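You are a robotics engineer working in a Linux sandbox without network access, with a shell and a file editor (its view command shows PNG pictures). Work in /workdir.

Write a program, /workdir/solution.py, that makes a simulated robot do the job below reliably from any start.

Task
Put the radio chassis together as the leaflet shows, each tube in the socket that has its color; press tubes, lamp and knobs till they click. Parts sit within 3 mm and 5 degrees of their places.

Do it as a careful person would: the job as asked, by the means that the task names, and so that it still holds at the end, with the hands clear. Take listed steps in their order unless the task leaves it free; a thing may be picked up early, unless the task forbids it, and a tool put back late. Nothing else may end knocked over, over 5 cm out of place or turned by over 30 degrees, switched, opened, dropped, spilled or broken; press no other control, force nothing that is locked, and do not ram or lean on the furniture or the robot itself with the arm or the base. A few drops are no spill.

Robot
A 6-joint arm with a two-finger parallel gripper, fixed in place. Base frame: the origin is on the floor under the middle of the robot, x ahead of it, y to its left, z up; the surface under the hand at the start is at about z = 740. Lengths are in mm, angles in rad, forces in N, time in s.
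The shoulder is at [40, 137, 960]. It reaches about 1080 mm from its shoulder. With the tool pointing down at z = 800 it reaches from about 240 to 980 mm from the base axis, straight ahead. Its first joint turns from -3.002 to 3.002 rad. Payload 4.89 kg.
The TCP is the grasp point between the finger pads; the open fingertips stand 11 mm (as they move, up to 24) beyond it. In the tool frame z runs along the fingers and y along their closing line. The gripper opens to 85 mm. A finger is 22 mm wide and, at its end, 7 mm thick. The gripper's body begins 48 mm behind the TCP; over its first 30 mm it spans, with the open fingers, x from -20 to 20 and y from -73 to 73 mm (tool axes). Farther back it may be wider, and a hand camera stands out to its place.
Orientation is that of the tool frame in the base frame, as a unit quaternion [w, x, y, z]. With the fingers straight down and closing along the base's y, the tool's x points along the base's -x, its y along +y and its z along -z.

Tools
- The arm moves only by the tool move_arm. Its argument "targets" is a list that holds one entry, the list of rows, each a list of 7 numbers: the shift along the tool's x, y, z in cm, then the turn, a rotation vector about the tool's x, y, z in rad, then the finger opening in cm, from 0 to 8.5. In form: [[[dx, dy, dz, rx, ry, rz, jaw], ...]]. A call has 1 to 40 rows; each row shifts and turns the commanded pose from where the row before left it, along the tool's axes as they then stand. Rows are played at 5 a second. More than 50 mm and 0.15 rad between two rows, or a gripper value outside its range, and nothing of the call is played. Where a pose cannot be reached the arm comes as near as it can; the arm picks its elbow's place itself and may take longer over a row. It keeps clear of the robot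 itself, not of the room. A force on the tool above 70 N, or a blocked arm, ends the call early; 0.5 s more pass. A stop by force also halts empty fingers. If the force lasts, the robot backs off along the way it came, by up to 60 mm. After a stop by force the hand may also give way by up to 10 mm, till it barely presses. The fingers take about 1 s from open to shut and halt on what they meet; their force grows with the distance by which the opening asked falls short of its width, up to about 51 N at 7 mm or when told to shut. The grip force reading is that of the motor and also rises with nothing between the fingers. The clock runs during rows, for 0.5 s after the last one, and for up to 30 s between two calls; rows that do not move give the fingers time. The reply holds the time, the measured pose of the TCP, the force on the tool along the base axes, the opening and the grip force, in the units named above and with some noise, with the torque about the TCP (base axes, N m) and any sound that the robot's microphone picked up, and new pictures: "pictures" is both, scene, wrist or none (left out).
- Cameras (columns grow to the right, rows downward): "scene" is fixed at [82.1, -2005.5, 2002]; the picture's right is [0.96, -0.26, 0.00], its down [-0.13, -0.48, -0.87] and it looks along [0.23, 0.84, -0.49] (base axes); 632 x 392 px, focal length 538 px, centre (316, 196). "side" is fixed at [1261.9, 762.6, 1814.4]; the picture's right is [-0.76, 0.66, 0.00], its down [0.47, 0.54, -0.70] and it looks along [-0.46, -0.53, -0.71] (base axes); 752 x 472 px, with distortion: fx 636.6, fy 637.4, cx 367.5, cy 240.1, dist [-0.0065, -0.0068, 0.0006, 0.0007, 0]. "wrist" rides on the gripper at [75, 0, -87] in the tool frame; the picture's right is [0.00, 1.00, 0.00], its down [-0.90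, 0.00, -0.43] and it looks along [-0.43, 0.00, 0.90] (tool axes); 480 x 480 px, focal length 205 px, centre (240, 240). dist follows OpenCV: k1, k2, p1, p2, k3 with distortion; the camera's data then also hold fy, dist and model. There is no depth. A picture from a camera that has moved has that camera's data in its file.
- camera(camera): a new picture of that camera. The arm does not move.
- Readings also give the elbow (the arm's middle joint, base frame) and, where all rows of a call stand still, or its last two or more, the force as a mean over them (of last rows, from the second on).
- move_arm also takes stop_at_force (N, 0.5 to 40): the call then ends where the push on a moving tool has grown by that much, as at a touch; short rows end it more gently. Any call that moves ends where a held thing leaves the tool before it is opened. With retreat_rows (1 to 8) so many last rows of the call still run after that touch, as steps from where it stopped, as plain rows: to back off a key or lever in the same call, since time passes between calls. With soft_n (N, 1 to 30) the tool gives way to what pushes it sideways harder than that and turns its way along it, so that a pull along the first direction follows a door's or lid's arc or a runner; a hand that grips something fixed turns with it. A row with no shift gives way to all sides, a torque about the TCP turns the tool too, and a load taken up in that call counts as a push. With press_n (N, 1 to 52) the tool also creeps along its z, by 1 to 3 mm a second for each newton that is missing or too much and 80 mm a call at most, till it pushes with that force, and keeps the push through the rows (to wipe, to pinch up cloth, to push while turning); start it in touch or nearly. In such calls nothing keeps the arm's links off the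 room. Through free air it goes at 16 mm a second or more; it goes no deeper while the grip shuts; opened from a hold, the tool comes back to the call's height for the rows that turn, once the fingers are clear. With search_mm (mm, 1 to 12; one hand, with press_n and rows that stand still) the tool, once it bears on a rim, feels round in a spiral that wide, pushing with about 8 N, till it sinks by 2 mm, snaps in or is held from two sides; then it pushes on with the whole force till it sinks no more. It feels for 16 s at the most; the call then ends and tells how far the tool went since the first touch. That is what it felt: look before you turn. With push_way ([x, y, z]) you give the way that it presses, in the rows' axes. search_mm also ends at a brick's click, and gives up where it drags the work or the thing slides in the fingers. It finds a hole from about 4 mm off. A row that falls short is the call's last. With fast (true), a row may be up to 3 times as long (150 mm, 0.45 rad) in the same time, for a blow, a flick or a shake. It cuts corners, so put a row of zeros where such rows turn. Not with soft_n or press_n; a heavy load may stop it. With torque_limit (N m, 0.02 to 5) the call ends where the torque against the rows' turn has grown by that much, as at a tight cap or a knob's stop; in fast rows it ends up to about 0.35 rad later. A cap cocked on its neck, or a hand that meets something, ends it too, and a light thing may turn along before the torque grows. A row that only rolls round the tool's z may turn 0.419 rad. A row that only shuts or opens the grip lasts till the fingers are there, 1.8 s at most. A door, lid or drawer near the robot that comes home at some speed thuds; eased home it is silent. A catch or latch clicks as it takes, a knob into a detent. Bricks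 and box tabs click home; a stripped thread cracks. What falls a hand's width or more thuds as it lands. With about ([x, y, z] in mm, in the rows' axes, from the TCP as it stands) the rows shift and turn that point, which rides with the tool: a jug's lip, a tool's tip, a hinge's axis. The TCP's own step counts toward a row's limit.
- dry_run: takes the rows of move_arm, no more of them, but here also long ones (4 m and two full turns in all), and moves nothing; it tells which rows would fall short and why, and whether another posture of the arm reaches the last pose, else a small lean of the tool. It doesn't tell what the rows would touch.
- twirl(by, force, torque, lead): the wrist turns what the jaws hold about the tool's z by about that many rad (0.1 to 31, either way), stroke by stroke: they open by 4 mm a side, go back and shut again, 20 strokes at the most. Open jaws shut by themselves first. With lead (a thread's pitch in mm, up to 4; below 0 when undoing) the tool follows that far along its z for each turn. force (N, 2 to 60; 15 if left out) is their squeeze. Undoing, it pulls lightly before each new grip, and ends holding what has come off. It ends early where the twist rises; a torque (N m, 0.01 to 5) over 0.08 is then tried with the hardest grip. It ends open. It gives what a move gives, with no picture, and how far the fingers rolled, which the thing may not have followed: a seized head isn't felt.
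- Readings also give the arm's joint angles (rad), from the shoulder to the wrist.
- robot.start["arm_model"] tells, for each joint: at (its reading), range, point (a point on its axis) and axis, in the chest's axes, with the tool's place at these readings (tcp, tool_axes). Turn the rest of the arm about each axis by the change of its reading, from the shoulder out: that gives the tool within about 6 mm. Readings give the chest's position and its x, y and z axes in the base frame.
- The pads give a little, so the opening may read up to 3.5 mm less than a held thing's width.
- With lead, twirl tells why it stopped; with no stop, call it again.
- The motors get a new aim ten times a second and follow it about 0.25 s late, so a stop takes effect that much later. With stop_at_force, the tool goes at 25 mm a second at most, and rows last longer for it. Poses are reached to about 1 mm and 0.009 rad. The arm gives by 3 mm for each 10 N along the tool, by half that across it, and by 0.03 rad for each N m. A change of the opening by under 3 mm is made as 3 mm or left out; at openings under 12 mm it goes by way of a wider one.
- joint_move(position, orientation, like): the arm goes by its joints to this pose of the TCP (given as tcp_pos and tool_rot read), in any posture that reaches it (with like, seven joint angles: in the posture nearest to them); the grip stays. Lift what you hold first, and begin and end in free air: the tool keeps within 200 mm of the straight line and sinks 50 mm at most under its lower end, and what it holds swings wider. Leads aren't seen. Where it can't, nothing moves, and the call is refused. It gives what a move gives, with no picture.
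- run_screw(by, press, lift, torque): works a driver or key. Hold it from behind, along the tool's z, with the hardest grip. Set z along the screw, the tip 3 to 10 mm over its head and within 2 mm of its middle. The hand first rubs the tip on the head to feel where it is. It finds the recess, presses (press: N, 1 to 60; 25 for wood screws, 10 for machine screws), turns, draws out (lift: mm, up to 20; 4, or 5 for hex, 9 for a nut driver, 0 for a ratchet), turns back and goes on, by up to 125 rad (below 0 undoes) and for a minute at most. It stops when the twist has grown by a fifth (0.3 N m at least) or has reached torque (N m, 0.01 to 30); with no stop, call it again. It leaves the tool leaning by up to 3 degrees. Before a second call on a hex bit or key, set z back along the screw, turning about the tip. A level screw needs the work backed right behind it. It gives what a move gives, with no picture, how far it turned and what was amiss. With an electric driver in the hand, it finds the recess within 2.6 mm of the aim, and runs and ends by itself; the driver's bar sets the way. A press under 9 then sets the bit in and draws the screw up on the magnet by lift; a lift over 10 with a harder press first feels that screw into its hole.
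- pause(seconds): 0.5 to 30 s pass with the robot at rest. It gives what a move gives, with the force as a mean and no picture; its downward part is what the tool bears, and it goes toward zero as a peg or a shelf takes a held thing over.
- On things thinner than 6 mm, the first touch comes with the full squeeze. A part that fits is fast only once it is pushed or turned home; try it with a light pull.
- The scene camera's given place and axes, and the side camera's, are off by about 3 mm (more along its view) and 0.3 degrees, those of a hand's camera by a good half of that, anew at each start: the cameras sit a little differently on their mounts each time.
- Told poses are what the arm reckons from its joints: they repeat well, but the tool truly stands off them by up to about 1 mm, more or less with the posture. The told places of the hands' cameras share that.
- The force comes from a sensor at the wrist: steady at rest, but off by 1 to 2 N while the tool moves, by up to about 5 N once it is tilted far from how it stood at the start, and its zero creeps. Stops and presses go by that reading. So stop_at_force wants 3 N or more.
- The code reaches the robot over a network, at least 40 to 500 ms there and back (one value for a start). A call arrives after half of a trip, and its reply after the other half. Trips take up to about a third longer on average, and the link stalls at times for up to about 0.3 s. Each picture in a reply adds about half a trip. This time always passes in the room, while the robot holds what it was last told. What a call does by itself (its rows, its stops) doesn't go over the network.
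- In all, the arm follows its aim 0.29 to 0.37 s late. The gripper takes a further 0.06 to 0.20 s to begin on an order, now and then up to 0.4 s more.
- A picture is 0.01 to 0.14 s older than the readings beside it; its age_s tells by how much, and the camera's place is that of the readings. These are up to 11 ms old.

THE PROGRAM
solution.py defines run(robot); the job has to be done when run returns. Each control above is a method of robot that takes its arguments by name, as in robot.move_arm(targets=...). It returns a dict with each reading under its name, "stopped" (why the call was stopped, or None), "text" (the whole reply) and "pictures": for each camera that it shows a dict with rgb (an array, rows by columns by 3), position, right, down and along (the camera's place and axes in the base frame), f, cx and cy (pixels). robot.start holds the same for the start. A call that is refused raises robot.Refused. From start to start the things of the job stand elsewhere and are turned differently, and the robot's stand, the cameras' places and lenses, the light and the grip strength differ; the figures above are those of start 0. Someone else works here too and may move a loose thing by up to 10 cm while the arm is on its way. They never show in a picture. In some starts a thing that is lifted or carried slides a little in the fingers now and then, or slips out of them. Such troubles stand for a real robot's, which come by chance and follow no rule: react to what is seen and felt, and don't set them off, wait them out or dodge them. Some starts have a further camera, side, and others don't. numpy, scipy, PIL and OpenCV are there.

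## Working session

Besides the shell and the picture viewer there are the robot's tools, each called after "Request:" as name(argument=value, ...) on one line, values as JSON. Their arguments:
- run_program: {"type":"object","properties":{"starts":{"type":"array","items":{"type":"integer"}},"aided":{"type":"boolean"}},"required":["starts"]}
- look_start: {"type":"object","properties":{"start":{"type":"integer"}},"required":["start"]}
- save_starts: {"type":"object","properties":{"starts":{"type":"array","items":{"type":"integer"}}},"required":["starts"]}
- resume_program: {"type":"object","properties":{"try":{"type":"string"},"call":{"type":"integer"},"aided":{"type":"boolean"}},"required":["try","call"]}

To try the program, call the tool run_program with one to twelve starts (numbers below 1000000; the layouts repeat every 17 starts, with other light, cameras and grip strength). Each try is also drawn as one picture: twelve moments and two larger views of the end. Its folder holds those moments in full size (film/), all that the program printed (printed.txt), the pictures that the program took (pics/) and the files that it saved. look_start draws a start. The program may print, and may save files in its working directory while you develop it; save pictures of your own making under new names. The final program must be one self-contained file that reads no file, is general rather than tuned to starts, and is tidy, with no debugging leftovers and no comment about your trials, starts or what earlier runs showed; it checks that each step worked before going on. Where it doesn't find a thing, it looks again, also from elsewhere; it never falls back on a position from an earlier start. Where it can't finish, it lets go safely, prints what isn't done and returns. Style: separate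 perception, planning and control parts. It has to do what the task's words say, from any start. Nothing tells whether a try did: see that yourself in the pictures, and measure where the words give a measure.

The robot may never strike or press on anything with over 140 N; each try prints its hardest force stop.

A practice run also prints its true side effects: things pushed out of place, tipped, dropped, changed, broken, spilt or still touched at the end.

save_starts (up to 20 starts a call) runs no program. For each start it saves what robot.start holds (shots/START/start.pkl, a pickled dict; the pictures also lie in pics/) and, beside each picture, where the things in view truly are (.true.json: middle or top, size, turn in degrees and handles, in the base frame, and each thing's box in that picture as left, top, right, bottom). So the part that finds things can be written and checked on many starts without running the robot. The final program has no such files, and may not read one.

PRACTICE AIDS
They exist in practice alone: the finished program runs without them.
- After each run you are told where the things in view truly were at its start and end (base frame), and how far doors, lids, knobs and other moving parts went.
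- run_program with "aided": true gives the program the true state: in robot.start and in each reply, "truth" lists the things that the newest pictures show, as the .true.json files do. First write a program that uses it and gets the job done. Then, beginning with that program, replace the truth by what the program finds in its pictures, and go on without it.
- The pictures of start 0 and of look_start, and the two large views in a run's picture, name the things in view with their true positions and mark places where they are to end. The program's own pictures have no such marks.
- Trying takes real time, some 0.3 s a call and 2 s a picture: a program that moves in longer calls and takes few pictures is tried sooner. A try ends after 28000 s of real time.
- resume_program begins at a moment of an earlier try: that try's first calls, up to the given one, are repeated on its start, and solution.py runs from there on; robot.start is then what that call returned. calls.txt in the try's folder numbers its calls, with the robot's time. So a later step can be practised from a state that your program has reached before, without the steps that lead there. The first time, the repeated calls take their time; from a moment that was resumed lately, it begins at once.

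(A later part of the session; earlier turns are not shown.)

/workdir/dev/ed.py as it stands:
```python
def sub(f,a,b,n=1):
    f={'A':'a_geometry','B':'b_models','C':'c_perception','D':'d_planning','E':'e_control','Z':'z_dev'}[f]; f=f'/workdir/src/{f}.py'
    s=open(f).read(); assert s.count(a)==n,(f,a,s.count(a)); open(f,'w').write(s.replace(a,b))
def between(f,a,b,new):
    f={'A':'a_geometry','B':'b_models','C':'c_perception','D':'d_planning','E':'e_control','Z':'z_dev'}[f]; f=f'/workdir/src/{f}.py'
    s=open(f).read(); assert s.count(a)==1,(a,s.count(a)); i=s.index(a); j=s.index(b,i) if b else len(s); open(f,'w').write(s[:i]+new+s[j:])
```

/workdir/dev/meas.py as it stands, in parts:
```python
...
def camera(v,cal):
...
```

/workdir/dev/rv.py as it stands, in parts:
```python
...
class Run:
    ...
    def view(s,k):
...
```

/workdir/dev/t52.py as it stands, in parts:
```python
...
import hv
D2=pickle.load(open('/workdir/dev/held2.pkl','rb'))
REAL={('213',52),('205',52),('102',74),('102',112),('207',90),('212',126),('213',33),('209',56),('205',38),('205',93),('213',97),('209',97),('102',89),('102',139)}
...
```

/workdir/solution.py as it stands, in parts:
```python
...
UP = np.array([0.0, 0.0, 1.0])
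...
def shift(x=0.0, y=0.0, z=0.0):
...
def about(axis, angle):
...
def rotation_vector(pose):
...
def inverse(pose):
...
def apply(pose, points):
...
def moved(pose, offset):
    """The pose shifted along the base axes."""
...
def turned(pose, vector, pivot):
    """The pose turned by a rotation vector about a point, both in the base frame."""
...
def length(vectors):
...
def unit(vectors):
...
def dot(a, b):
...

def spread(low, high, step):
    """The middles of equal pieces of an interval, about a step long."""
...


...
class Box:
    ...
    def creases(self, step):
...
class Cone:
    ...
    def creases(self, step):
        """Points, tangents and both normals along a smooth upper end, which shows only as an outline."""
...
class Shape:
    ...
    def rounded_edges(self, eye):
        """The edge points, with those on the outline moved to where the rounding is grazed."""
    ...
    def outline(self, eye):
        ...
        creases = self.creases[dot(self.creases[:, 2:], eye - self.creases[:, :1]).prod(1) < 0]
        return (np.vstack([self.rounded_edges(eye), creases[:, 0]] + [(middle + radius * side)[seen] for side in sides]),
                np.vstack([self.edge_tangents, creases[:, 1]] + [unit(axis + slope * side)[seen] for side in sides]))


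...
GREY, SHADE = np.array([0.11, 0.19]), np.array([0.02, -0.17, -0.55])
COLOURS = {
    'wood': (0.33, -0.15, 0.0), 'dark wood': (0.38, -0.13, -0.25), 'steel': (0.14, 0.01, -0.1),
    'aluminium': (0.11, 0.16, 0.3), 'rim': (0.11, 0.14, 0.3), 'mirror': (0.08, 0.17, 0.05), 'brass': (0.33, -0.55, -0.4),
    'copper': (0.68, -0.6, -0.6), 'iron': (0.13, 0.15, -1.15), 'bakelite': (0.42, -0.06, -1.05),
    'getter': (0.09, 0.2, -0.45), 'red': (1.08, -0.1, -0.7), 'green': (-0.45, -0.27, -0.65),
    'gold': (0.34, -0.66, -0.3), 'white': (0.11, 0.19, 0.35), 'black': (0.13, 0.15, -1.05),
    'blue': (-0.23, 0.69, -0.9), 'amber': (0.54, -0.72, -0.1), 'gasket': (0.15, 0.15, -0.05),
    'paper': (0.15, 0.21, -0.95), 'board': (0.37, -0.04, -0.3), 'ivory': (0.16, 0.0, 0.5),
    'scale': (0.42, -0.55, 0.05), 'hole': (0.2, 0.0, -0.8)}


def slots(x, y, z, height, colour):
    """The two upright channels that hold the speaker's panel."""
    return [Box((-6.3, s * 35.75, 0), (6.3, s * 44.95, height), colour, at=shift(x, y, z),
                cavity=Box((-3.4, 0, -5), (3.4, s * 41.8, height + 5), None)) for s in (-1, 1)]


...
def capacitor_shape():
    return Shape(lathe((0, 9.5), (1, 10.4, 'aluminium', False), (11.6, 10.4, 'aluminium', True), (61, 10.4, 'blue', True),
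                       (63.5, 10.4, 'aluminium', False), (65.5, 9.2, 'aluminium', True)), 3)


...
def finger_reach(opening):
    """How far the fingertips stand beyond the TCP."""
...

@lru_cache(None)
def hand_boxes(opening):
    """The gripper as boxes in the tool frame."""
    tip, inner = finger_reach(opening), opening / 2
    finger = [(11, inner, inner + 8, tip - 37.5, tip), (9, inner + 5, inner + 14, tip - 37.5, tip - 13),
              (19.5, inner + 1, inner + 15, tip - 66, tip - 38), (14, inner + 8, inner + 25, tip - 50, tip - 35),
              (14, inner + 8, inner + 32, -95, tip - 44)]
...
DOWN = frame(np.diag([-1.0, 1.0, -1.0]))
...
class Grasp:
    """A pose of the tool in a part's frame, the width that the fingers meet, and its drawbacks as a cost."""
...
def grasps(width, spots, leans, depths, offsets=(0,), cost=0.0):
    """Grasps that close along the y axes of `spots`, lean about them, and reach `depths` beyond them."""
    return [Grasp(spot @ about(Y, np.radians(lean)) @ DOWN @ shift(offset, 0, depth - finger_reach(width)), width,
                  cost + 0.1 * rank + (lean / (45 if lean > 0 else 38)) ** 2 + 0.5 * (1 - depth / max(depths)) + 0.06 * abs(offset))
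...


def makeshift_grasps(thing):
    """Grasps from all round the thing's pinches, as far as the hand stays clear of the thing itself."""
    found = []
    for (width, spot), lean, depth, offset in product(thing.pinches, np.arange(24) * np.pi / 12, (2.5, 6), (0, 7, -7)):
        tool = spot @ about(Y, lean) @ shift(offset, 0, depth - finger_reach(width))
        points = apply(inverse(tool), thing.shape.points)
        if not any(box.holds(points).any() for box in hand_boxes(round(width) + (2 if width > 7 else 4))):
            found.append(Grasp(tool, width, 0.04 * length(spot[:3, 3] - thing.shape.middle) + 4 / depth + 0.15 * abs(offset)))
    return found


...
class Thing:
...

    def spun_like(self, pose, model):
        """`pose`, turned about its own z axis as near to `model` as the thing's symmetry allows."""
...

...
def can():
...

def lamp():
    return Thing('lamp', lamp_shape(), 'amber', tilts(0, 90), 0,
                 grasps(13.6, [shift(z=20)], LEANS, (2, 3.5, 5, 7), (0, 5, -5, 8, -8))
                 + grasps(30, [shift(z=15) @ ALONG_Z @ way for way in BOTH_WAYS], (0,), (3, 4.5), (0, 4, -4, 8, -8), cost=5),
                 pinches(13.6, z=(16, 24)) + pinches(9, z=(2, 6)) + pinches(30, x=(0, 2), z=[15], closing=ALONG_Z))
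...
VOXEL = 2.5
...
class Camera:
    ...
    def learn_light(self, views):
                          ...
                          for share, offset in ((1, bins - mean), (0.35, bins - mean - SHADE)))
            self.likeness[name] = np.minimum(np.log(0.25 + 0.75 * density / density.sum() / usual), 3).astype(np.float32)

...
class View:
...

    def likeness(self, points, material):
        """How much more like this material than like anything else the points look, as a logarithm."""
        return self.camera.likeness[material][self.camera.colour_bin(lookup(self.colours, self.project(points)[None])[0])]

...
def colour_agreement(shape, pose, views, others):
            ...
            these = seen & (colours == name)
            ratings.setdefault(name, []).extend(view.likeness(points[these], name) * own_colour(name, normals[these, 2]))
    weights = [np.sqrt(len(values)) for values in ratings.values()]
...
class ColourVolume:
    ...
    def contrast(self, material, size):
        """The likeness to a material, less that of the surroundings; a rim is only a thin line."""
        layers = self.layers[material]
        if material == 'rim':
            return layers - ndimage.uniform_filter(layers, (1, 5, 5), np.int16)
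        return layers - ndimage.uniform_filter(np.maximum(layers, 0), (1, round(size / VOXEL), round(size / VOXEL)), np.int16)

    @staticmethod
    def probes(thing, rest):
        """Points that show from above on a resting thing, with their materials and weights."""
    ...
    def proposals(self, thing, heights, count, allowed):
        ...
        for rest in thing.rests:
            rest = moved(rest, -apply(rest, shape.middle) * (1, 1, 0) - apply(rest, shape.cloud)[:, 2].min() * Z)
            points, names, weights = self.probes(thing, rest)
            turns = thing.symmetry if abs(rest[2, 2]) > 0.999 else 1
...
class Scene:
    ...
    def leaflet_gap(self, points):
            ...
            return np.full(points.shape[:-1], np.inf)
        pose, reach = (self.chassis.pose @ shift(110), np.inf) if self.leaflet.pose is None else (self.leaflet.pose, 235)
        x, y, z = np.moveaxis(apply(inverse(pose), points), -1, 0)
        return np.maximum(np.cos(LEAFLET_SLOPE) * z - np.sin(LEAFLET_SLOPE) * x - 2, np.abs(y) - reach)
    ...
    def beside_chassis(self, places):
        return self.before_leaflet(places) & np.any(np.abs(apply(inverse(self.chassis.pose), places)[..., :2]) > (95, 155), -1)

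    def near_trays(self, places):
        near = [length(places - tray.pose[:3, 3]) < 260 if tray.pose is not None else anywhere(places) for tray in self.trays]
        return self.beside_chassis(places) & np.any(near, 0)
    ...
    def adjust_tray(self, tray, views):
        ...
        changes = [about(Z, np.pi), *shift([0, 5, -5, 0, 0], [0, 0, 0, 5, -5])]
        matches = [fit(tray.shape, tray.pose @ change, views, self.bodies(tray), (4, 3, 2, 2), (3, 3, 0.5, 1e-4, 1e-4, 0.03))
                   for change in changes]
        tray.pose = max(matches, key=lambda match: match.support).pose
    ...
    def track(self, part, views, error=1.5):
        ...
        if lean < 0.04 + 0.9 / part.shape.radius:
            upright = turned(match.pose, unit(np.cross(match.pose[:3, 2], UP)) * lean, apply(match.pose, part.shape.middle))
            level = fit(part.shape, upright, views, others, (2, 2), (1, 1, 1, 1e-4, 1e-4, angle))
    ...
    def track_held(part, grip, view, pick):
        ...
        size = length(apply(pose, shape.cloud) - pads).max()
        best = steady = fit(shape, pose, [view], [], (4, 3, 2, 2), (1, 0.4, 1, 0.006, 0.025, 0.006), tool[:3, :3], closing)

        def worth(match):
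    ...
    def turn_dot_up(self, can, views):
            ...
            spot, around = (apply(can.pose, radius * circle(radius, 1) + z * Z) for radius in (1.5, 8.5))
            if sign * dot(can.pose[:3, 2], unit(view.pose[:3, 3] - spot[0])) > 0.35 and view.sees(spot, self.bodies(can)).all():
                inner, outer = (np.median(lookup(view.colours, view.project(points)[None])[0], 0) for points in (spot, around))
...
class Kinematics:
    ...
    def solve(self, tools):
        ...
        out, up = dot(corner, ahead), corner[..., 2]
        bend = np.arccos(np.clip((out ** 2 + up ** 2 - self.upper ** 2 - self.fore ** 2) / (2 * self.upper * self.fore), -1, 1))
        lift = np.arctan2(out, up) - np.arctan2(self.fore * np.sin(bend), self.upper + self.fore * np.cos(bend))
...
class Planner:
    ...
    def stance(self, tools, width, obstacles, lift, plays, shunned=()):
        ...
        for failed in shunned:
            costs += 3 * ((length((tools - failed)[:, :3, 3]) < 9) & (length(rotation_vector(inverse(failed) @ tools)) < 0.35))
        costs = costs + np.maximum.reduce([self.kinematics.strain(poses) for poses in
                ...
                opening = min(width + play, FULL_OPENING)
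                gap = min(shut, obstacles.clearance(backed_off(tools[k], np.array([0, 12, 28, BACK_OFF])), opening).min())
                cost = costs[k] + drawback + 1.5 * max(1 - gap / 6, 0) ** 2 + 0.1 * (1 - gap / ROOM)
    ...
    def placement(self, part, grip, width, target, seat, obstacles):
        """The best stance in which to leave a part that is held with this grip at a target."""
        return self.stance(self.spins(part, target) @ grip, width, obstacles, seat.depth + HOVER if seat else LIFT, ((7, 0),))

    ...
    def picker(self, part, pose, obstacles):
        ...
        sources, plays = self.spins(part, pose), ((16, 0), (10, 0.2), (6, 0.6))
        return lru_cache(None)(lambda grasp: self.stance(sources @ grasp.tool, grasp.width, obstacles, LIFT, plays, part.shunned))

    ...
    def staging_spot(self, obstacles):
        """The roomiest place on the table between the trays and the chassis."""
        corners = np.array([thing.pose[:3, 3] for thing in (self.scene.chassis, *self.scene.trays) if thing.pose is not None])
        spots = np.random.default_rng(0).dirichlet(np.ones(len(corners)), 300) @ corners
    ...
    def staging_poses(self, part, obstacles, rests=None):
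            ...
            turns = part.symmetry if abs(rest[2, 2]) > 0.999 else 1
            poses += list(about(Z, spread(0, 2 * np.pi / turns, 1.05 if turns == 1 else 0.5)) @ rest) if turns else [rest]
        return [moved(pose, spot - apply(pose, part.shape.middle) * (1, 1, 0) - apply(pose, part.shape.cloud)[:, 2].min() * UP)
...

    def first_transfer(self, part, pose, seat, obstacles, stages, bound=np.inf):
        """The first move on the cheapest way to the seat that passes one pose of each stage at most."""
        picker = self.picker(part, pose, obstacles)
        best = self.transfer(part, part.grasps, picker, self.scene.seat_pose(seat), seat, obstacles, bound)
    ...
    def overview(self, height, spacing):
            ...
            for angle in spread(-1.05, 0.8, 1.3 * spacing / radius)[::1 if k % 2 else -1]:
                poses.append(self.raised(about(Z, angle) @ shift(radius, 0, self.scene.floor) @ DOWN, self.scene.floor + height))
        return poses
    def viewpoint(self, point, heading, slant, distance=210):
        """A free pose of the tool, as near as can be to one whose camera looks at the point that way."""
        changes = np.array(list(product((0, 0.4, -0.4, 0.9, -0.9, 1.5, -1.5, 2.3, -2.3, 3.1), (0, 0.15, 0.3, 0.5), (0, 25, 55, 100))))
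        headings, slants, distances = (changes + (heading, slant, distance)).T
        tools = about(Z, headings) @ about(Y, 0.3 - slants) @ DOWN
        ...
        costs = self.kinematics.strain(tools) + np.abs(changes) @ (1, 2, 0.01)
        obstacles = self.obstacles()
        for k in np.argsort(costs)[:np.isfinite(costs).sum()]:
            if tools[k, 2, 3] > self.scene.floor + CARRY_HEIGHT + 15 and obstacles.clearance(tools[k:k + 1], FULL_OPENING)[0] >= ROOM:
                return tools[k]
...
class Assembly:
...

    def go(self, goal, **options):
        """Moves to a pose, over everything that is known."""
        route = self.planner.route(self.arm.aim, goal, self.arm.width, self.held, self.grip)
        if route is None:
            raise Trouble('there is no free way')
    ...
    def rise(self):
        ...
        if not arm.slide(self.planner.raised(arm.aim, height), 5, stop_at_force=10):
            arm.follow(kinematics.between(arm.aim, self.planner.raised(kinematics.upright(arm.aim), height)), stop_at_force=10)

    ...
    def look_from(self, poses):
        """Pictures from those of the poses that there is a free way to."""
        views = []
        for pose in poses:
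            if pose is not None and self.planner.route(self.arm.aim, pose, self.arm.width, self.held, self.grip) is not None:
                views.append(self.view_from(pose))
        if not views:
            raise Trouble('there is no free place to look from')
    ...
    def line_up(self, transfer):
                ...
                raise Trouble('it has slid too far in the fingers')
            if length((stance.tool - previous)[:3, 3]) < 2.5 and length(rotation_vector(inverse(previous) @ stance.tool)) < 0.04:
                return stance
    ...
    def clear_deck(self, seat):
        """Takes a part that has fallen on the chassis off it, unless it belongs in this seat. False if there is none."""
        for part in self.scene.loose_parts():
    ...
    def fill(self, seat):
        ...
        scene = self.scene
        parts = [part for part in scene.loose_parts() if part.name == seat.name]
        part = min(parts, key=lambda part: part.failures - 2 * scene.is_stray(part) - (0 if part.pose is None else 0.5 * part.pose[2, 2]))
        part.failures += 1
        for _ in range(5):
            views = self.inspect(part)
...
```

```bash
cd /workdir && cp -r src src_020pre && cat > /tmp/e.py <<'EOF'
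import sys; sys.path.insert(0,'/workdir/dev')
from ed import *
sub('A',"""        return (np.vstack([self.rounded_edges(eye), creases[:, 0]] + [(middle + radius * side)[seen] for side in sides]),
                np.vstack([self.edge_tangents, creases[:, 1]] + [unit(axis + slope * side)[seen] for side in sides]))""",
"""        points = [self.rounded_edges(eye), creases[:, 0]] + [(middle + radius * side)[seen] for side in sides]
        tangents = [self.edge_tangents, creases[:, 1]] + [unit(axis + slope * side)[seen] for side in sides]
        return np.vstack(points), np.vstack(tangents)""")
between('B',"COLOURS = {","\n\n\ndef slots","""COLOURS = {
    'wood': (0.33, -0.15, 0.0), 'dark wood': (0.38, -0.13, -0.25), 'steel': (0.14, 0.01, -0.1),
    'aluminium': (0.11, 0.16, 0.3), 'rim': (0.11, 0.14, 0.3), 'mirror': (0.08, 0.17, 0.05),
    'brass': (0.33, -0.55, -0.4), 'copper': (0.68, -0.6, -0.6), 'iron': (0.13, 0.15, -1.15),
    'bakelite': (0.42, -0.06, -1.05), 'getter': (0.09, 0.2, -0.45), 'red': (1.08, -0.1, -0.7),
    'green': (-0.45, -0.27, -0.65), 'gold': (0.34, -0.66, -0.3), 'white': (0.11, 0.19, 0.35),
    'black': (0.13, 0.15, -1.05), 'blue': (-0.23, 0.69, -0.9), 'amber': (0.54, -0.72, -0.1),
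    'gasket': (0.15, 0.15, -0.05), 'paper': (0.15, 0.21, -0.95), 'board': (0.37, -0.04, -0.3),
    'ivory': (0.16, 0.0, 0.5), 'scale': (0.42, -0.55, 0.05), 'hole': (0.2, 0.0, -0.8)}""")
sub('B',"""(11.6, 10.4, 'aluminium', True), (61, 10.4, 'blue', True),
                       (63.5, 10.4, 'aluminium', False), (65.5, 9.2, 'aluminium', True)), 3)""","""(11.6, 10.4, 'aluminium', True),
                       (61, 10.4, 'blue', True), (63.5, 10.4, 'aluminium', False), (65.5, 9.2, 'aluminium', True)), 3)""")
between('B',"    return [Grasp(spot @ about(Y, np.radians(lean))","\n\n\ndef makeshift","""    found = []
    for (rank, spot), lean, depth, offset in product(enumerate(spots), leans, depths, offsets):
        tool = spot @ about(Y, np.radians(lean)) @ DOWN @ shift(offset, 0, depth - finger_reach(width))
        drawbacks = (lean / (45 if lean > 0 else 38)) ** 2 + 0.5 * (1 - depth / max(depths)) + 0.06 * abs(offset)
        found.append(Grasp(tool, width, cost + 0.1 * rank + drawbacks))
    return found""")
sub('B',"""            found.append(Grasp(tool, width, 0.04 * length(spot[:3, 3] - thing.shape.middle) + 4 / depth + 0.15 * abs(offset)))""",
"""            cost = 0.04 * length(spot[:3, 3] - thing.shape.middle) + 4 / depth + 0.15 * abs(offset)
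            found.append(Grasp(tool, width, cost))""")
sub('B',"""def lamp():
    return""","""def lamp():
    endwise = [shift(z=15) @ ALONG_Z @ way for way in BOTH_WAYS]
    return""")
sub('B',"grasps(30, [shift(z=15) @ ALONG_Z @ way for way in BOTH_WAYS], (0,)","grasps(30, endwise, (0,)")
sub('C',"""            self.likeness[name] = np.minimum(np.log(0.25 + 0.75 * density / density.sum() / usual), 3).astype(np.float32)""",
"""            odds = 0.25 + 0.75 * density / density.sum() / usual
            self.likeness[name] = np.minimum(np.log(odds), 3).astype(np.float32)""")
sub('C',"""    def likeness(self, points, material):""","""    def colours_at(self, points):
        return lookup(self.colours, self.project(points)[None])[0]

    def likeness(self, points, material):""")
sub('C',"self.camera.colour_bin(lookup(self.colours, self.project(points)[None])[0])]","self.camera.colour_bin(self.colours_at(points))]")
sub('C',"""            ratings.setdefault(name, []).extend(view.likeness(points[these], name) * own_colour(name, normals[these, 2]))""",
"""            likeness = view.likeness(points[these], name) * own_colour(name, normals[these, 2])
            ratings.setdefault(name, []).extend(likeness)""")
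sub('C',"        layers = self.layers[material]\n","        layers, cells = self.layers[material], round(size / VOXEL)\n")
sub('C',"(1, round(size / VOXEL), round(size / VOXEL))","(1, cells, cells)")
sub('C',"""        pose, reach = (self.chassis.pose @ shift(110), np.inf) if self.leaflet.pose is None else (self.leaflet.pose, 235)
""","""        pose, reach = self.leaflet.pose, 235
        if pose is None:
            pose, reach = self.chassis.pose @ shift(110), np.inf
""")
sub('C',"""        return self.before_leaflet(places) & np.any(np.abs(apply(inverse(self.chassis.pose), places)[..., :2]) > (95, 155), -1)""",
"""        local = apply(inverse(self.chassis.pose), places)
        return self.before_leaflet(places) & np.any(np.abs(local[..., :2]) > (95, 155), -1)""")
sub('C',"""        near = [length(places - tray.pose[:3, 3]) < 260 if tray.pose is not None else anywhere(places) for tray in self.trays]""",
"""        near = [anywhere(places) if tray.pose is None else length(places - tray.pose[:3, 3]) < 260
                for tray in self.trays]""")
sub('C',"""        matches = [fit(tray.shape, tray.pose @ change, views, self.bodies(tray), (4, 3, 2, 2), (3, 3, 0.5, 1e-4, 1e-4, 0.03))
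                   for change in changes]""","""        matches = [fit(tray.shape, tray.pose @ change, views, self.bodies(tray), freedom=(3, 3, 0.5, 1e-4, 1e-4, 0.03))
                   for change in changes]""")
sub('C',"""            upright = turned(match.pose, unit(np.cross(match.pose[:3, 2], UP)) * lean, apply(match.pose, part.shape.middle))""",
"""            axis = unit(np.cross(match.pose[:3, 2], UP))
            upright = turned(match.pose, axis * lean, apply(match.pose, part.shape.middle))""")
sub('C',"""        best = steady = fit(shape, pose, [view], [], (4, 3, 2, 2), (1, 0.4, 1, 0.006, 0.025, 0.006), tool[:3, :3], closing)""",
"""        best = steady = fit(shape, pose, [view], [], (4, 3, 2, 2), (1, 0.4, 1, 0.006, 0.025, 0.006),
                            tool[:3, :3], closing)""")
between('C',"            if sign * dot(can.pose[:3, 2], unit(view","                vote +=","""            facing = sign * dot(can.pose[:3, 2], unit(view.pose[:3, 3] - spot[0]))
            if facing > 0.35 and view.sees(spot, self.bodies(can)).all():
                inner, outer = (np.median(view.colours_at(points), 0) for points in (spot, around))
""")
sub('D',"""        bend = np.arccos(np.clip((out ** 2 + up ** 2 - self.upper ** 2 - self.fore ** 2) / (2 * self.upper * self.fore), -1, 1))""",
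"""        cosine = (out ** 2 + up ** 2 - self.upper ** 2 - self.fore ** 2) / (2 * self.upper * self.fore)
        bend = np.arccos(np.clip(cosine, -1, 1))""")
sub('D',"""            costs += 3 * ((length((tools - failed)[:, :3, 3]) < 9) & (length(rotation_vector(inverse(failed) @ tools)) < 0.35))""",
"""            costs += 3 * alike(failed, tools, 9, 0.35)""")
sub('A',"""def spread(low""","""def alike(pose, others, distance, angle):
    \"\"\"Which of the other poses lie within this distance and angle of a pose.\"\"\"
    between = inverse(pose) @ others
    return (length(between[..., :3, 3]) < distance) & (length(rotation_vector(between)) < angle)


def spread(low""")
sub('D',"""                gap = min(shut, obstacles.clearance(backed_off(tools[k], np.array([0, 12, 28, BACK_OFF])), opening).min())""",
"""                approach = backed_off(tools[k], np.array([0, 12, 28, BACK_OFF]))
                gap = min(shut, obstacles.clearance(approach, opening).min())""")
sub('D',"""        return self.stance(self.spins(part, target) @ grip, width, obstacles, seat.depth + HOVER if seat else LIFT, ((7, 0),))""",
"""        lift = seat.depth + HOVER if seat else LIFT
        return self.stance(self.spins(part, target) @ grip, width, obstacles, lift, ((7, 0),))""")
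sub('D',"""        return lru_cache(None)(lambda grasp: self.stance(sources @ grasp.tool, grasp.width, obstacles, LIFT, plays, part.shunned))""",
"""
        @lru_cache(None)
        def pick(grasp):
            return self.stance(sources @ grasp.tool, grasp.width, obstacles, LIFT, plays, part.shunned)

        return pick""")
sub('D',"""        corners = np.array([thing.pose[:3, 3] for thing in (self.scene.chassis, *self.scene.trays) if thing.pose is not None])""",
"""        corners = np.array([fixture.pose[:3, 3] for fixture in self.scene.things(*self.scene.parts)])""")
between('D',"            poses += list(about(Z, spread(0, 2","\n\n    def first_transfer","""            headings = spread(0, 2 * np.pi / turns, 1.05 if turns == 1 else 0.5) if turns else [0.0]
            poses += [moved(part.grounded(about(Z, heading) @ rest), spot) for heading in headings]
        return poses""")
sub('B',"""    def spun_like(self""","""    def grounded(self, pose):
        \"\"\"`pose`, shifted so that the thing rests on the plane z = 0 with its middle over the origin.\"\"\"
        lowest = apply(pose, self.shape.cloud)[:, 2].min()
        return moved(pose, -apply(pose, self.shape.middle) * (1, 1, 0) - lowest * UP)

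    def spun_like(self""")
sub('C',"""            rest = moved(rest, -apply(rest, shape.middle) * (1, 1, 0) - apply(rest, shape.cloud)[:, 2].min() * Z)
""","""            rest = thing.grounded(rest)
""")
sub('D',"""                poses.append(self.raised(about(Z, angle) @ shift(radius, 0, self.scene.floor) @ DOWN, self.scene.floor + height))""",
"""                on_table = about(Z, angle) @ shift(radius, 0, self.scene.floor) @ DOWN
                poses.append(self.raised(on_table, self.scene.floor + height))""")
sub('D',"""        changes = np.array(list(product((0, 0.4, -0.4, 0.9, -0.9, 1.5, -1.5, 2.3, -2.3, 3.1), (0, 0.15, 0.3, 0.5), (0, 25, 55, 100))))""",
"""        changes = np.array(list(product((0, 0.4, -0.4, 0.9, -0.9, 1.5, -1.5, 2.3, -2.3, 3.1), (0, 0.15, 0.3, 0.5),
                                        (0, 25, 55, 100))))""")
sub('D',"""        obstacles = self.obstacles()
        for k in np.argsort(costs)[:np.isfinite(costs).sum()]:
            if tools[k, 2, 3] > self.scene.floor + CARRY_HEIGHT + 15 and obstacles""","""        obstacles, lowest = self.obstacles(), self.scene.floor + CARRY_HEIGHT + 15
        for k in np.argsort(costs)[:np.isfinite(costs).sum()]:
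            if tools[k, 2, 3] > lowest and obstacles""")
sub('E',"""            arm.follow(kinematics.between(arm.aim, self.planner.raised(kinematics.upright(arm.aim), height)), stop_at_force=10)""",
"""            goal = self.planner.raised(kinematics.upright(arm.aim), height)
            arm.follow(kinematics.between(arm.aim, goal), stop_at_force=10)""")
sub('E',"""    def go(self, goal, **options):
        \"\"\"Moves to a pose, over everything that is known.\"\"\"
        route = self.planner.route(self.arm.aim, goal, self.arm.width, self.held, self.grip)
""","""    def route_to(self, goal):
        return self.planner.route(self.arm.aim, goal, self.arm.width, self.held, self.grip)

    def go(self, goal, **options):
        \"\"\"Moves to a pose, over everything that is known.\"\"\"
        route = self.route_to(goal)
""")
sub('E',"""        views = []
        for pose in poses:
            if pose is not None and self.planner.route(self.arm.aim, pose, self.arm.width, self.held, self.grip) is not None:
                views.append(self.view_from(pose))
""","""        views = [self.view_from(pose) for pose in poses if pose is not None and self.route_to(pose) is not None]
""")
sub('E',"""            if length((stance.tool - previous)[:3, 3]) < 2.5 and length(rotation_vector(inverse(previous) @ stance.tool)) < 0.04:""",
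"""            if alike(previous, stance.tool, 2.5, 0.04):""")
sub('E',"Takes a part that has fallen on the chassis off it, unless it belongs in this seat. False if there is none.","Lays aside a part that has fallen on the chassis and isn't for this seat. False if there is none.")
sub('E',"""        parts = [part for part in scene.loose_parts() if part.name == seat.name]
        part = min(parts, key=lambda part: part.failures - 2 * scene.is_stray(part) - (0 if part.pose is None else 0.5 * part.pose[2, 2]))
        part.failures += 1
""","""        part = self.planner.part_for(seat)
        part.failures += 1
""")
sub('D',"""    @staticmethod
    def spins(""","""    def part_for(self, seat):
        \"\"\"The loose part to take for a seat: rather one that gave no trouble, lies on the chassis or stands upright.\"\"\"
        def rank(part):
            return part.failures - 2 * self.scene.is_stray(part) - (0 if part.pose is None else 0.5 * part.pose[2, 2])

        return min((part for part in self.scene.loose_parts() if part.name == seat.name), key=rank)

    @staticmethod
    def spins(""")
EOF
python /tmp/e.py && python build.py final && awk 'length>120 {print FILENAME": "FNR": "length": "$0}' solution.py; python build.py; cd dev; cat t61.py | head -40; cat t22.py | head -30
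```

```text
2111 lines
2195 lines
"""plans the whole job on stored scenes; t61.py half [rests]"""
from rv import *
S={**pickle.load(open('scenes0.pkl','rb')),**pickle.load(open('scenes1.pkl','rb'))}
R=Run('014_start309'); START=R.start
def scene_of(s):
    st,mount,floor,poses=S[s]; sc=Scene(START); sc.floor=floor; st=load(s)['start']
    for x,p in zip((sc.chassis,*sc.trays,*sc.parts),poses): x.pose=p
    return sc,Planner(sc,st)
lean=lambda s: round(np.degrees(np.arccos(np.clip(-s.tool[2,2],-1,1))))
def bring(sc,pl,p,seat):
    out=[]
    for _ in range(5):
        t=pl.next_transfer(p,seat)
        if t is None: return out+['NONE']
        grip=inverse(p.pose)@t.pick.tool; up=moved(t.pick.tool,pl.lift(p,t.pick.tool,t.width)); hover=moved(t.place.tool,((seat.depth if t.seat else 0)+HOVER)*UP)
        bearing=np.arctan2(*(p.middle-pl.kinematics.base)[1::-1]); vp=pl.viewpoint(p.middle,bearing+.7,.45,200)
        bad='' if vp is not None and pl.route(vp,backed_off(t.pick.tool),t.pick.opening) is not None else ' NOWAY-TO'
        bad+='' if pl.route(up,hover,t.width,p,grip) is not None else ' NOWAY-CARRY'
        out.append(f'{lean(t.pick)}>{lean(t.place)}/{t.cost:.1f}{bad}'); p.pose=t.place.tool@inverse(grip)
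        if t.seat:
            seat.part=p
            if seat.clicks and pl.pressing(p).tool is None: out.append('NOPRESS')
            if pl.route(backed_off(t.place.tool),pl.overview(225,150)[3],t.place.opening) is None: out.append('NOWAY-BACK')
            return out
    return out+['LOOP']
if __name__=='__main__':
  for s in sorted(S)[int(sys.argv[1])::2]:
    sc,pl=scene_of(s); t0=time.time(); line=[]
    for seats in sc.steps:
        for seat in sorted(seats,key=lambda x:-x.place[0]):
            ps=[p for p in sc.loose_parts() if p.name==seat.name and p.pose is not None]
            if not ps: line.append(seat.name+' missing'); continue
            p=min(ps,key=lambda p:-p.pose[2,2]); out=bring(sc,pl,p,seat)
            if len(out)>1 or 'NO' in out[0] or float(out[0].split('/')[1])>3.5: line.append(f"{seat.name}: {' '.join(out)}")
            if seat.part is None: seat.part=p; p.pose=sc.seat_pose(seat)
    print(s,'L%d'%(s%17),'x%.0f'%sc.chassis.pose[0,3],'%.0fs'%(time.time()-t0),' | '.join(line),flush=True)
"""replays the survey of recorded runs"""
from rv import *
import resource
for name in sys.argv[1:]:
    t=time.time(); r=Run(name); sc=r.sc; n,st=r.d['surveyed']; V=[r.view(k) for k in range(min(n,30))]; LOG.clear(); n=len(V)
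    ok=sc.find_anywhere(sc.chassis,V[:9]); sc.calibrate(V[:n-14]); sc.find_leaflet(V[:n-14])
    vol=sc.volume(sc.trays,V[:n-14],*TABLE_AREA,40)
    for tr in sc.trays: sc.find_fixture(tr,vol,V[:n-14],sc.clear_of_fixtures); sc.adjust_tray(tr,V)
    allf=sc.find_parts(V)
    for tr in sc.trays: sc.adjust_tray(tr,V)
    print(name,n,ok,allf,sc.leaflet.pose is not None,'%.0fs'%(time.time()-t),resource.getrusage(0).ru_maxrss//1024,'floor %.1f'%sc.floor,[l.split('[')[0][8:] for l in LOG if 'found' in l and float(l.split('[')[0].replace('none','').split()[-1])<0.75])
    old=list(zip((sc.chassis,*sc.trays,*sc.parts),st['poses']))
    print('  ',[(x.name,round(d,1)) for x,_ in old if x.pose is not None and (d:=min(length(x.middle-apply(p,x.shape.middle)) for y,p in old if y.name==x.name and p is not None))>1.5],flush=True)
```

```bash
cd /workdir/dev && (timeout 500 python t61.py 0 > /tmp/a0.txt 2>&1 &) ; timeout 500 python t22.py 014_start309 019_start417; sleep 20; cat /tmp/a0.txt
```

```text
014_start309 30 True True True 56s 668 floor 740.9 ['black tube 0.74 ', 'lamp 0.55 none', 'shield 0.72 ', 'shield 0.72 ']
   []
019_start417 30 True True True 51s 888 floor 740.4 []
   []
102 L0 x784 25s red tube: 1>1/5.8 59>30/1.6 | gold tube: 13>75/3.2 0>0/0.0
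104 L2 x780 14s green tube missing | red tube: 32>60/3.7 0>0/0.0
107 L5 x947 41s coil can: 1>0/5.6 60>30/2.2 | black tube: 9>1/5.2 59>30/1.3 | lamp: 2>0/7.4 60>30/3.2
109 L7 x898 25s white tube: 21>75/3.8 15>15/0.2 | gold tube: 2>1/5.7 59>30/1.6
```

```bash
pkill -f t61.py; cat /tmp/a0.txt; cd /workdir && python build.py && cp -r src src_020
```

```text
102 L0 x784 25s red tube: 1>1/5.8 59>30/1.6 | gold tube: 13>75/3.2 0>0/0.0
104 L2 x780 14s green tube missing | red tube: 32>60/3.7 0>0/0.0
107 L5 x947 41s coil can: 1>0/5.6 60>30/2.2 | black tube: 9>1/5.2 59>30/1.3 | lamp: 2>0/7.4 60>30/3.2
109 L7 x898 25s white tube: 21>75/3.8 15>15/0.2 | gold tube: 2>1/5.7 59>30/1.6
2195 lines
```

Request:
run_program(starts=[513,517,518,522], aided=false)

```text
start 513: the program ran to its end; ended at 1332 s after 356 calls; force stops 0; side effects: none; picture: runs/020_start513/film.png
truly, at the start (base frame, mm): radio chassis middle [804.0, -168.0, 785.0], turned -90.0 degrees; tube shield middle [489.0, 160.0, 772.0], turned 31.0 degrees; coil can middle [524.0, -520.0, 776.0], turned -143.0 degrees; tube shield middle [517.0, 84.0, 775.0], turned -100.0 degrees; coil can middle [568.0, -302.0, 754.0], turned -13.0 degrees; filter capacitor middle [580.0, 28.0, 779.0], turned -62.0 degrees; radio speaker middle [625.0, -266.0, 757.0], turned 0.0 degrees; dial plate middle [610.0, -455.0, 760.0], turned -90.0 degrees; gold radio tube middle [615.0, 135.0, 785.0], turned -90.0 degrees; red radio tube middle [685.0, 213.0, 785.0], turned -90.0 degrees; green radio tube middle [745.0, 183.0, 753.0], turned 15.0 degrees; white radio tube middle [813.0, 77.0, 758.0], turned 177.0 degrees; black radio tube middle [615.0, 213.0, 791.0], turned -90.0 degrees;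 dial lamp middle [678.0, 270.0, 747.0], turned 91.0 degrees; small radio knob middle [680.0, -574.0, 754.0], turned 31.0 degrees; large tuning knob middle [498.0, -439.0, 753.0], turned -103.0 degrees
truly, at the end (base frame, mm): radio chassis middle [804.0, -168.0, 785.0], turned -90.0 degrees; tube shield middle [810.0, -51.0, 809.0], turned 16.0 degrees; coil can middle [807.0, -229.0, 810.0], turned -90.0 degrees; tube shield middle [808.0, -170.0, 809.0], turned -114.0 degrees; coil can middle [808.0, -110.0, 810.0], turned 180.0 degrees; filter capacitor middle [867.0, -118.0, 813.0], turned -57.0 degrees; radio speaker middle [747.0, -69.0, 821.0], turned -90.0 degrees; dial plate middle [746.0, -214.0, 816.0], turned -90.0 degrees; gold radio tube middle [809.0, -50.0, 821.0], turned -126.0 degrees; red radio tube middle [808.0, -170.0, 821.0], turned -139.0 degrees; green radio tube middle [807.0, -290.0, 815.0], turned 164.0 degrees; white radio tube middle [867.0, -50.0, 825.0], turned -112.0 degrees; black radio tube middle [866.0, -186.0, 827.0], turned -124.0 degrees; dial lamp middle [748.0, -179.0, 795.0], turned 21.0 degrees; small radio knob middle [741.0, -143.0, 829.0], turned 41.0 degrees; large tuning knob middle [741.0, -221.0, 829.0], turned -121.0 degrees
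coil can: it does not sit in its place
not done: []
calls 356 views 141 t 1332 cpu 106 mem 547

start 517: the program ran to its end; ended at 1368 s after 371 calls; force stops 0; side effects: none; picture: runs/020_start517/film.png
truly, at the start (base frame, mm): radio chassis middle [899.0, -115.0, 785.0], turned -91.0 degrees; tube shield middle [647.0, 266.0, 775.0], turned -81.0 degrees; coil can middle [782.0, -433.0, 776.0], turned -90.0 degrees; tube shield middle [613.0, 136.0, 775.0], turned 140.0 degrees; coil can middle [801.0, -481.0, 776.0], turned -96.0 degrees; filter capacitor middle [838.0, 142.0, 773.0], turned 128.0 degrees; radio speaker middle [786.0, -347.0, 788.0], turned -90.0 degrees; dial plate middle [710.0, -405.0, 760.0], turned -90.0 degrees; gold radio tube middle [674.0, 203.0, 760.0], turned 4.0 degrees; red radio tube middle [785.0, 263.0, 785.0], turned -90.0 degrees; green radio tube middle [785.0, 107.0, 779.0], turned -90.0 degrees; white radio tube middle [868.0, 204.0, 758.0], turned -54.0 degrees; black radio tube middle [715.0, 263.0, 791.0], turned -90.0 degrees; dial lamp middle [665.0, 73.0, 753.0], turned 102.0 degrees; small radio knob middle [598.0, -402.0, 753.0], turned -173.0 degrees; large tuning knob middle [594.0, -342.0, 753.0], turned -24.0 degrees
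truly, at the end (base frame, mm): radio chassis middle [899.0, -115.0, 785.0], turned -91.0 degrees; tube shield middle [906.0, 3.0, 809.0], turned -105.0 degrees; coil can middle [901.0, -177.0, 810.0], turned -1.0 degrees; tube shield middle [903.0, -118.0, 809.0], turned 112.0 degrees; coil can middle [904.0, -58.0, 810.0], turned -91.0 degrees; filter capacitor middle [962.0, -67.0, 813.0], turned 17.0 degrees; radio speaker middle [844.0, -16.0, 821.0], turned -91.0 degrees; dial plate middle [840.0, -160.0, 816.0], turned -91.0 degrees; gold radio tube middle [906.0, 3.0, 821.0], turned 160.0 degrees; red radio tube middle [903.0, -117.0, 821.0], turned -106.0 degrees; green radio tube middle [900.0, -237.0, 815.0], turned -143.0 degrees; white radio tube middle [964.0, 1.0, 825.0], turned -37.0 degrees; black radio tube middle [960.0, -135.0, 827.0], turned 130.0 degrees; small radio knob middle [836.0, -90.0, 829.0], turned 132.0 degrees; large tuning knob middle [835.0, -168.0, 829.0], turned -32.0 degrees; small radio knob middle [833.0, -230.0, 829.0], turned 1.0 degrees
not done: []
calls 371 views 124 t 1368 cpu 105 mem 543

start 518: the program ran to its end; ended at 5020 s after 985 calls; force stops 0; side effects: none; picture: runs/020_start518/film.png
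truly, at the start (base frame, mm): radio chassis middle [847.0, -3.0, 785.0], turned -92.0 degrees; tube shield middle [590.0, 378.0, 775.0], turned -44.0 degrees; coil can middle [743.0, -344.0, 776.0], turned -72.0 degrees; tube shield middle [558.0, 169.0, 772.0], turned -109.0 degrees; coil can middle [534.0, -462.0, 754.0], turned -179.0 degrees; filter capacitor middle [665.0, 207.0, 779.0], turned -90.0 degrees; radio speaker middle [736.0, -247.0, 788.0], turned -90.0 degrees; dial plate middle [660.0, -305.0, 760.0], turned -90.0 degrees; gold radio tube middle [665.0, 285.0, 785.0], turned -90.0 degrees; red radio tube middle [797.0, 240.0, 755.0], turned 7.0 degrees; green radio tube middle [602.0, 235.0, 759.0], turned -92.0 degrees; white radio tube middle [842.0, 323.0, 758.0], turned 179.0 degrees; black radio tube middle [865.0, 431.0, 759.0], turned -148.0 degrees; dial lamp middle [549.0, 276.0, 749.0], turned -120.0 degrees; small radio knob middle [575.0, -362.0, 755.0], turned -107.0 degrees; large tuning knob middle [668.0, -178.0, 752.0], turned 18.0 degrees
truly, at the end (base frame, mm): radio chassis middle [845.0, -2.0, 785.0], turned -91.0 degrees; tube shield middle [590.0, 378.0, 775.0], turned -44.0 degrees; coil can middle [847.0, -64.0, 810.0], turned -1.0 degrees; tube shield middle [802.0, 70.0, 815.0], turned -98.0 degrees; coil can middle [850.0, 55.0, 810.0], turned -1.0 degrees; filter capacitor middle [908.0, 46.0, 813.0], turned -107.0 degrees; radio speaker middle [736.0, -247.0, 788.0], turned -90.0 degrees; dial plate middle [660.0, -305.0, 760.0], turned -90.0 degrees; gold radio tube middle [851.0, 116.0, 821.0], turned -108.0 degrees; red radio tube middle [849.0, -4.0, 821.0], turned -160.0 degrees; green radio tube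 middle [527.0, 222.0, 755.0], turned -72.0 degrees; white radio tube middle [909.0, 115.0, 825.0], turned -34.0 degrees; black radio tube middle [906.0, -21.0, 827.0], turned 22.0 degrees; dial lamp middle [549.0, 276.0, 749.0], turned -121.0 degrees; small radio knob middle [575.0, -362.0, 755.0], turned -107.0 degrees; large tuning knob middle [668.0, -178.0, 752.0], turned 18.0 degrees
green tube: the arm stopped on its way
green tube: it is hemmed in
red tube: the arm stopped on its way
green tube: it is hemmed in
green tube: it cannot be made out in the fingers
green tube: there is no free way
green tube: there is no free way
green tube: it cannot be made out in the fingers
green tube: the shield is not to be seen
black tube: the black tube is not to be seen
gold tube: it does not click
black tube: the black tube is not to be seen
black tube: the black tube is not to be seen
red tube: the red tube is not to be seen
red tube: the red tube is not to be seen
black tube: the black tube is not to be seen
black tube: the black tube is not to be seen
red tube: the red tube is not to be seen
red tube: the red tube is not to be seen
black tube: the black tube is not to be seen
black tube: the black tube is not to be seen
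red tube: the red tube is not to be seen
red tube: the red tube is not to be seen
not done: ['green tube', 'red tube', 'black tube', 'shield', 'shield', 'lamp', 'speaker', 'dial plate', 'small knob', 'large knob', 'small knob']
calls 985 views 775 t 5020 cpu 2120 mem 628

start 522: the program ran to its end; ended at 1654 s after 426 calls; force stops 0; side effects: none; picture: runs/020_start522/film.png
truly, at the start (base frame, mm): radio chassis middle [819.0, -116.0, 785.0], turned -93.0 degrees; tube shield middle [544.0, 302.0, 772.0], turned -2.0 degrees; coil can middle [753.0, -451.0, 776.0], turned -6.0 degrees; tube shield middle [544.0, 119.0, 773.0], turned -103.0 degrees; coil can middle [732.0, -495.0, 776.0], turned -90.0 degrees; filter capacitor middle [702.0, 117.0, 779.0], turned -168.0 degrees; radio speaker middle [736.0, -347.0, 788.0], turned -90.0 degrees; dial plate middle [660.0, -405.0, 760.0], turned -90.0 degrees; gold radio tube middle [665.0, 185.0, 785.0], turned -90.0 degrees; red radio tube middle [735.0, 263.0, 785.0], turned -90.0 degrees; green radio tube middle [842.0, 62.0, 753.0], turned 137.0 degrees; white radio tube middle [867.0, 204.0, 758.0], turned -160.0 degrees; black radio tube middle [665.0, 263.0, 791.0], turned -90.0 degrees; dial lamp middle [612.0, 73.0, 753.0], turned -61.0 degrees; small radio knob middle [566.0, -519.0, 755.0], turned -156.0 degrees; large tuning knob middle [547.0, -304.0, 753.0], turned -63.0 degrees
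truly, at the end (base frame, mm): radio chassis middle [819.0, -116.0, 785.0], turned -93.0 degrees; tube shield middle [823.0, -118.0, 809.0], turned 145.0 degrees; coil can middle [825.0, -59.0, 810.0], turned -3.0 degrees; tube shield middle [828.0, 2.0, 809.0], turned -124.0 degrees; coil can middle [820.0, -178.0, 810.0], turned -2.0 degrees; filter capacitor middle [883.0, -69.0, 813.0], turned -179.0 degrees; radio speaker middle [766.0, -16.0, 821.0], turned -93.0 degrees; dial plate middle [759.0, -160.0, 816.0], turned -93.0 degrees; gold radio tube middle [828.0, 1.0, 821.0], turned -91.0 degrees; red radio tube middle [823.0, -119.0, 821.0], turned -133.0 degrees; green radio tube middle [817.0, -239.0, 815.0], turned -77.0 degrees; white radio tube middle [886.0, -2.0, 825.0], turned 104.0 degrees; black radio tube middle [880.0, -137.0, 827.0], turned -107.0 degrees; small radio knob middle [750.0, -229.0, 829.0], turned -88.0 degrees; large tuning knob middle [753.0, -167.0, 829.0], turned -78.0 degrees; small radio knob middle [757.0, -90.0, 829.0], turned -133.0 degrees
green tube: it has slid too far in the fingers
shield: the arm stopped on its way
lamp: it does not click
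small knob: the lift was stopped
small knob: it is no longer where it was
small knob: the arm stopped on its way
not done: []
calls 426 views 159 t 1654 cpu 120 mem 548
```

```bash
cd /workdir && python dev/lg.py 020 | cut -c1-600 | head -70
```

```text
== 513 L3 seated 16 30 views, mount [ 0.43 1.45 -3.43] floor 741.0
 coil:2>0S coil:46>45 <coil can 0.91> !!coil can: it does not sit in its place
 coil:42>45 white:39>45 green:61>30 lamp:42>45 speaker:47>36S felt-small
== 517 L7 seated 16 30 views, mount [-2. -0.99 -3.01] floor 741.1
 white:22>75S gold:3>1S gold:58>30 lamp:46>45
== 518 L8 seated 10 43 views, mount [ 0.43 1.56 -1. ] floor 741.1
 coil:30>60 black:46>45 white:47>45 green:32>60 !!green tube: the arm stopped on its way
 <green tube 0.70 none> <green tube 0.61> !!green tube: it is hemmed in
 red:27>60 !!red tube: the arm stopped on its way
 <red tube 0.70 none> <red tube 0.58> red:25>60 felt-red !!green tube: it is hemmed in
 shield:16>5S !!green tube: it cannot be made out in the fingers
 <shield 0.60 none> <shield 0.51> shield:44>33S !!green tube: there is no free way
 <shield 0.60 none> <shield 0.51> shield:44>35S !!green tube: there is no free way
 <shield 0.60 none> <shield 0.54> shield:61>18S !!green tube: it cannot be made out in the fingers
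 <shield 0.60 none> <red tube 0.70 none> <gold tube 0.70 none> <white tube 0.70 none> <black tube 0.70 none> <shield 0.45 none> !!green tube: the shield is not to be seen
 <black tube 0.70 none> <black tube 0.55 none> !!black tube: the black tube is not to be seen
 <white tube 0.70 none> <white tube 0.67> <gold tube 0.70 none> <gold tube 0.65> !!gold tube: it does not click
 <black tube 0.70 none> <black tube 0.55 none> !!black tube: the black tube is not to be seen
 <black tube 0.70 none> <black tube 0.55 none> !!black tube: the black tube is not to be seen
 <red tube 0.70 none> <red tube 0.55 none> !!red tube: the red tube is not to be seen
 <red tube 0.70 none> <red tube 0.55 none> !!red tube: the red tube is not to be seen
 <black tube 0.70 none> <black tube 0.55 none> !!black tube: the black tube is not to be seen
 <black tube 0.70 none> <black tube 0.55 none> !!black tube: the black tube is not to be seen
 <red tube 0.70 none> <red tube 0.55 none> !!red tube: the red tube is not to be seen
 <red tube 0.70 none> <red tube 0.55 none> !!red tube: the red tube is not to be seen
 <black tube 0.70 none> <black tube 0.55 none> !!black tube: the black tube is not to be seen
 <black tube 0.70 none> <black tube 0.55 none> !!black tube: the black tube is not to be seen
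 <red tube 0.70 none> <red tube 0.55 none> !!red tube: the red tube is not to be seen
 <red tube 0.70 none> <red tube 0.55 none> !!red tube: the red tube is not to be seen

== 522 L12 seated 17 30 views, mount [-1.1 0.2 0.14] floor 740.9
 felt-black white:41>45 green:21>75S !!green tube: it has slid too far in the fingers
 green:28>60 !!shield: the arm stopped on its way
 <shield 0.78> shield:49>45 felt-shield felt-shield <lamp 0.86> lamp:30>60 !!lamp: it does not click
 !!small knob: the lift was stopped
 <small knob 1.03> !!small knob: it is no longer where it was
 <small knob 1.06> !!small knob: the arm stopped on its way
 <small knob 0.99>
```

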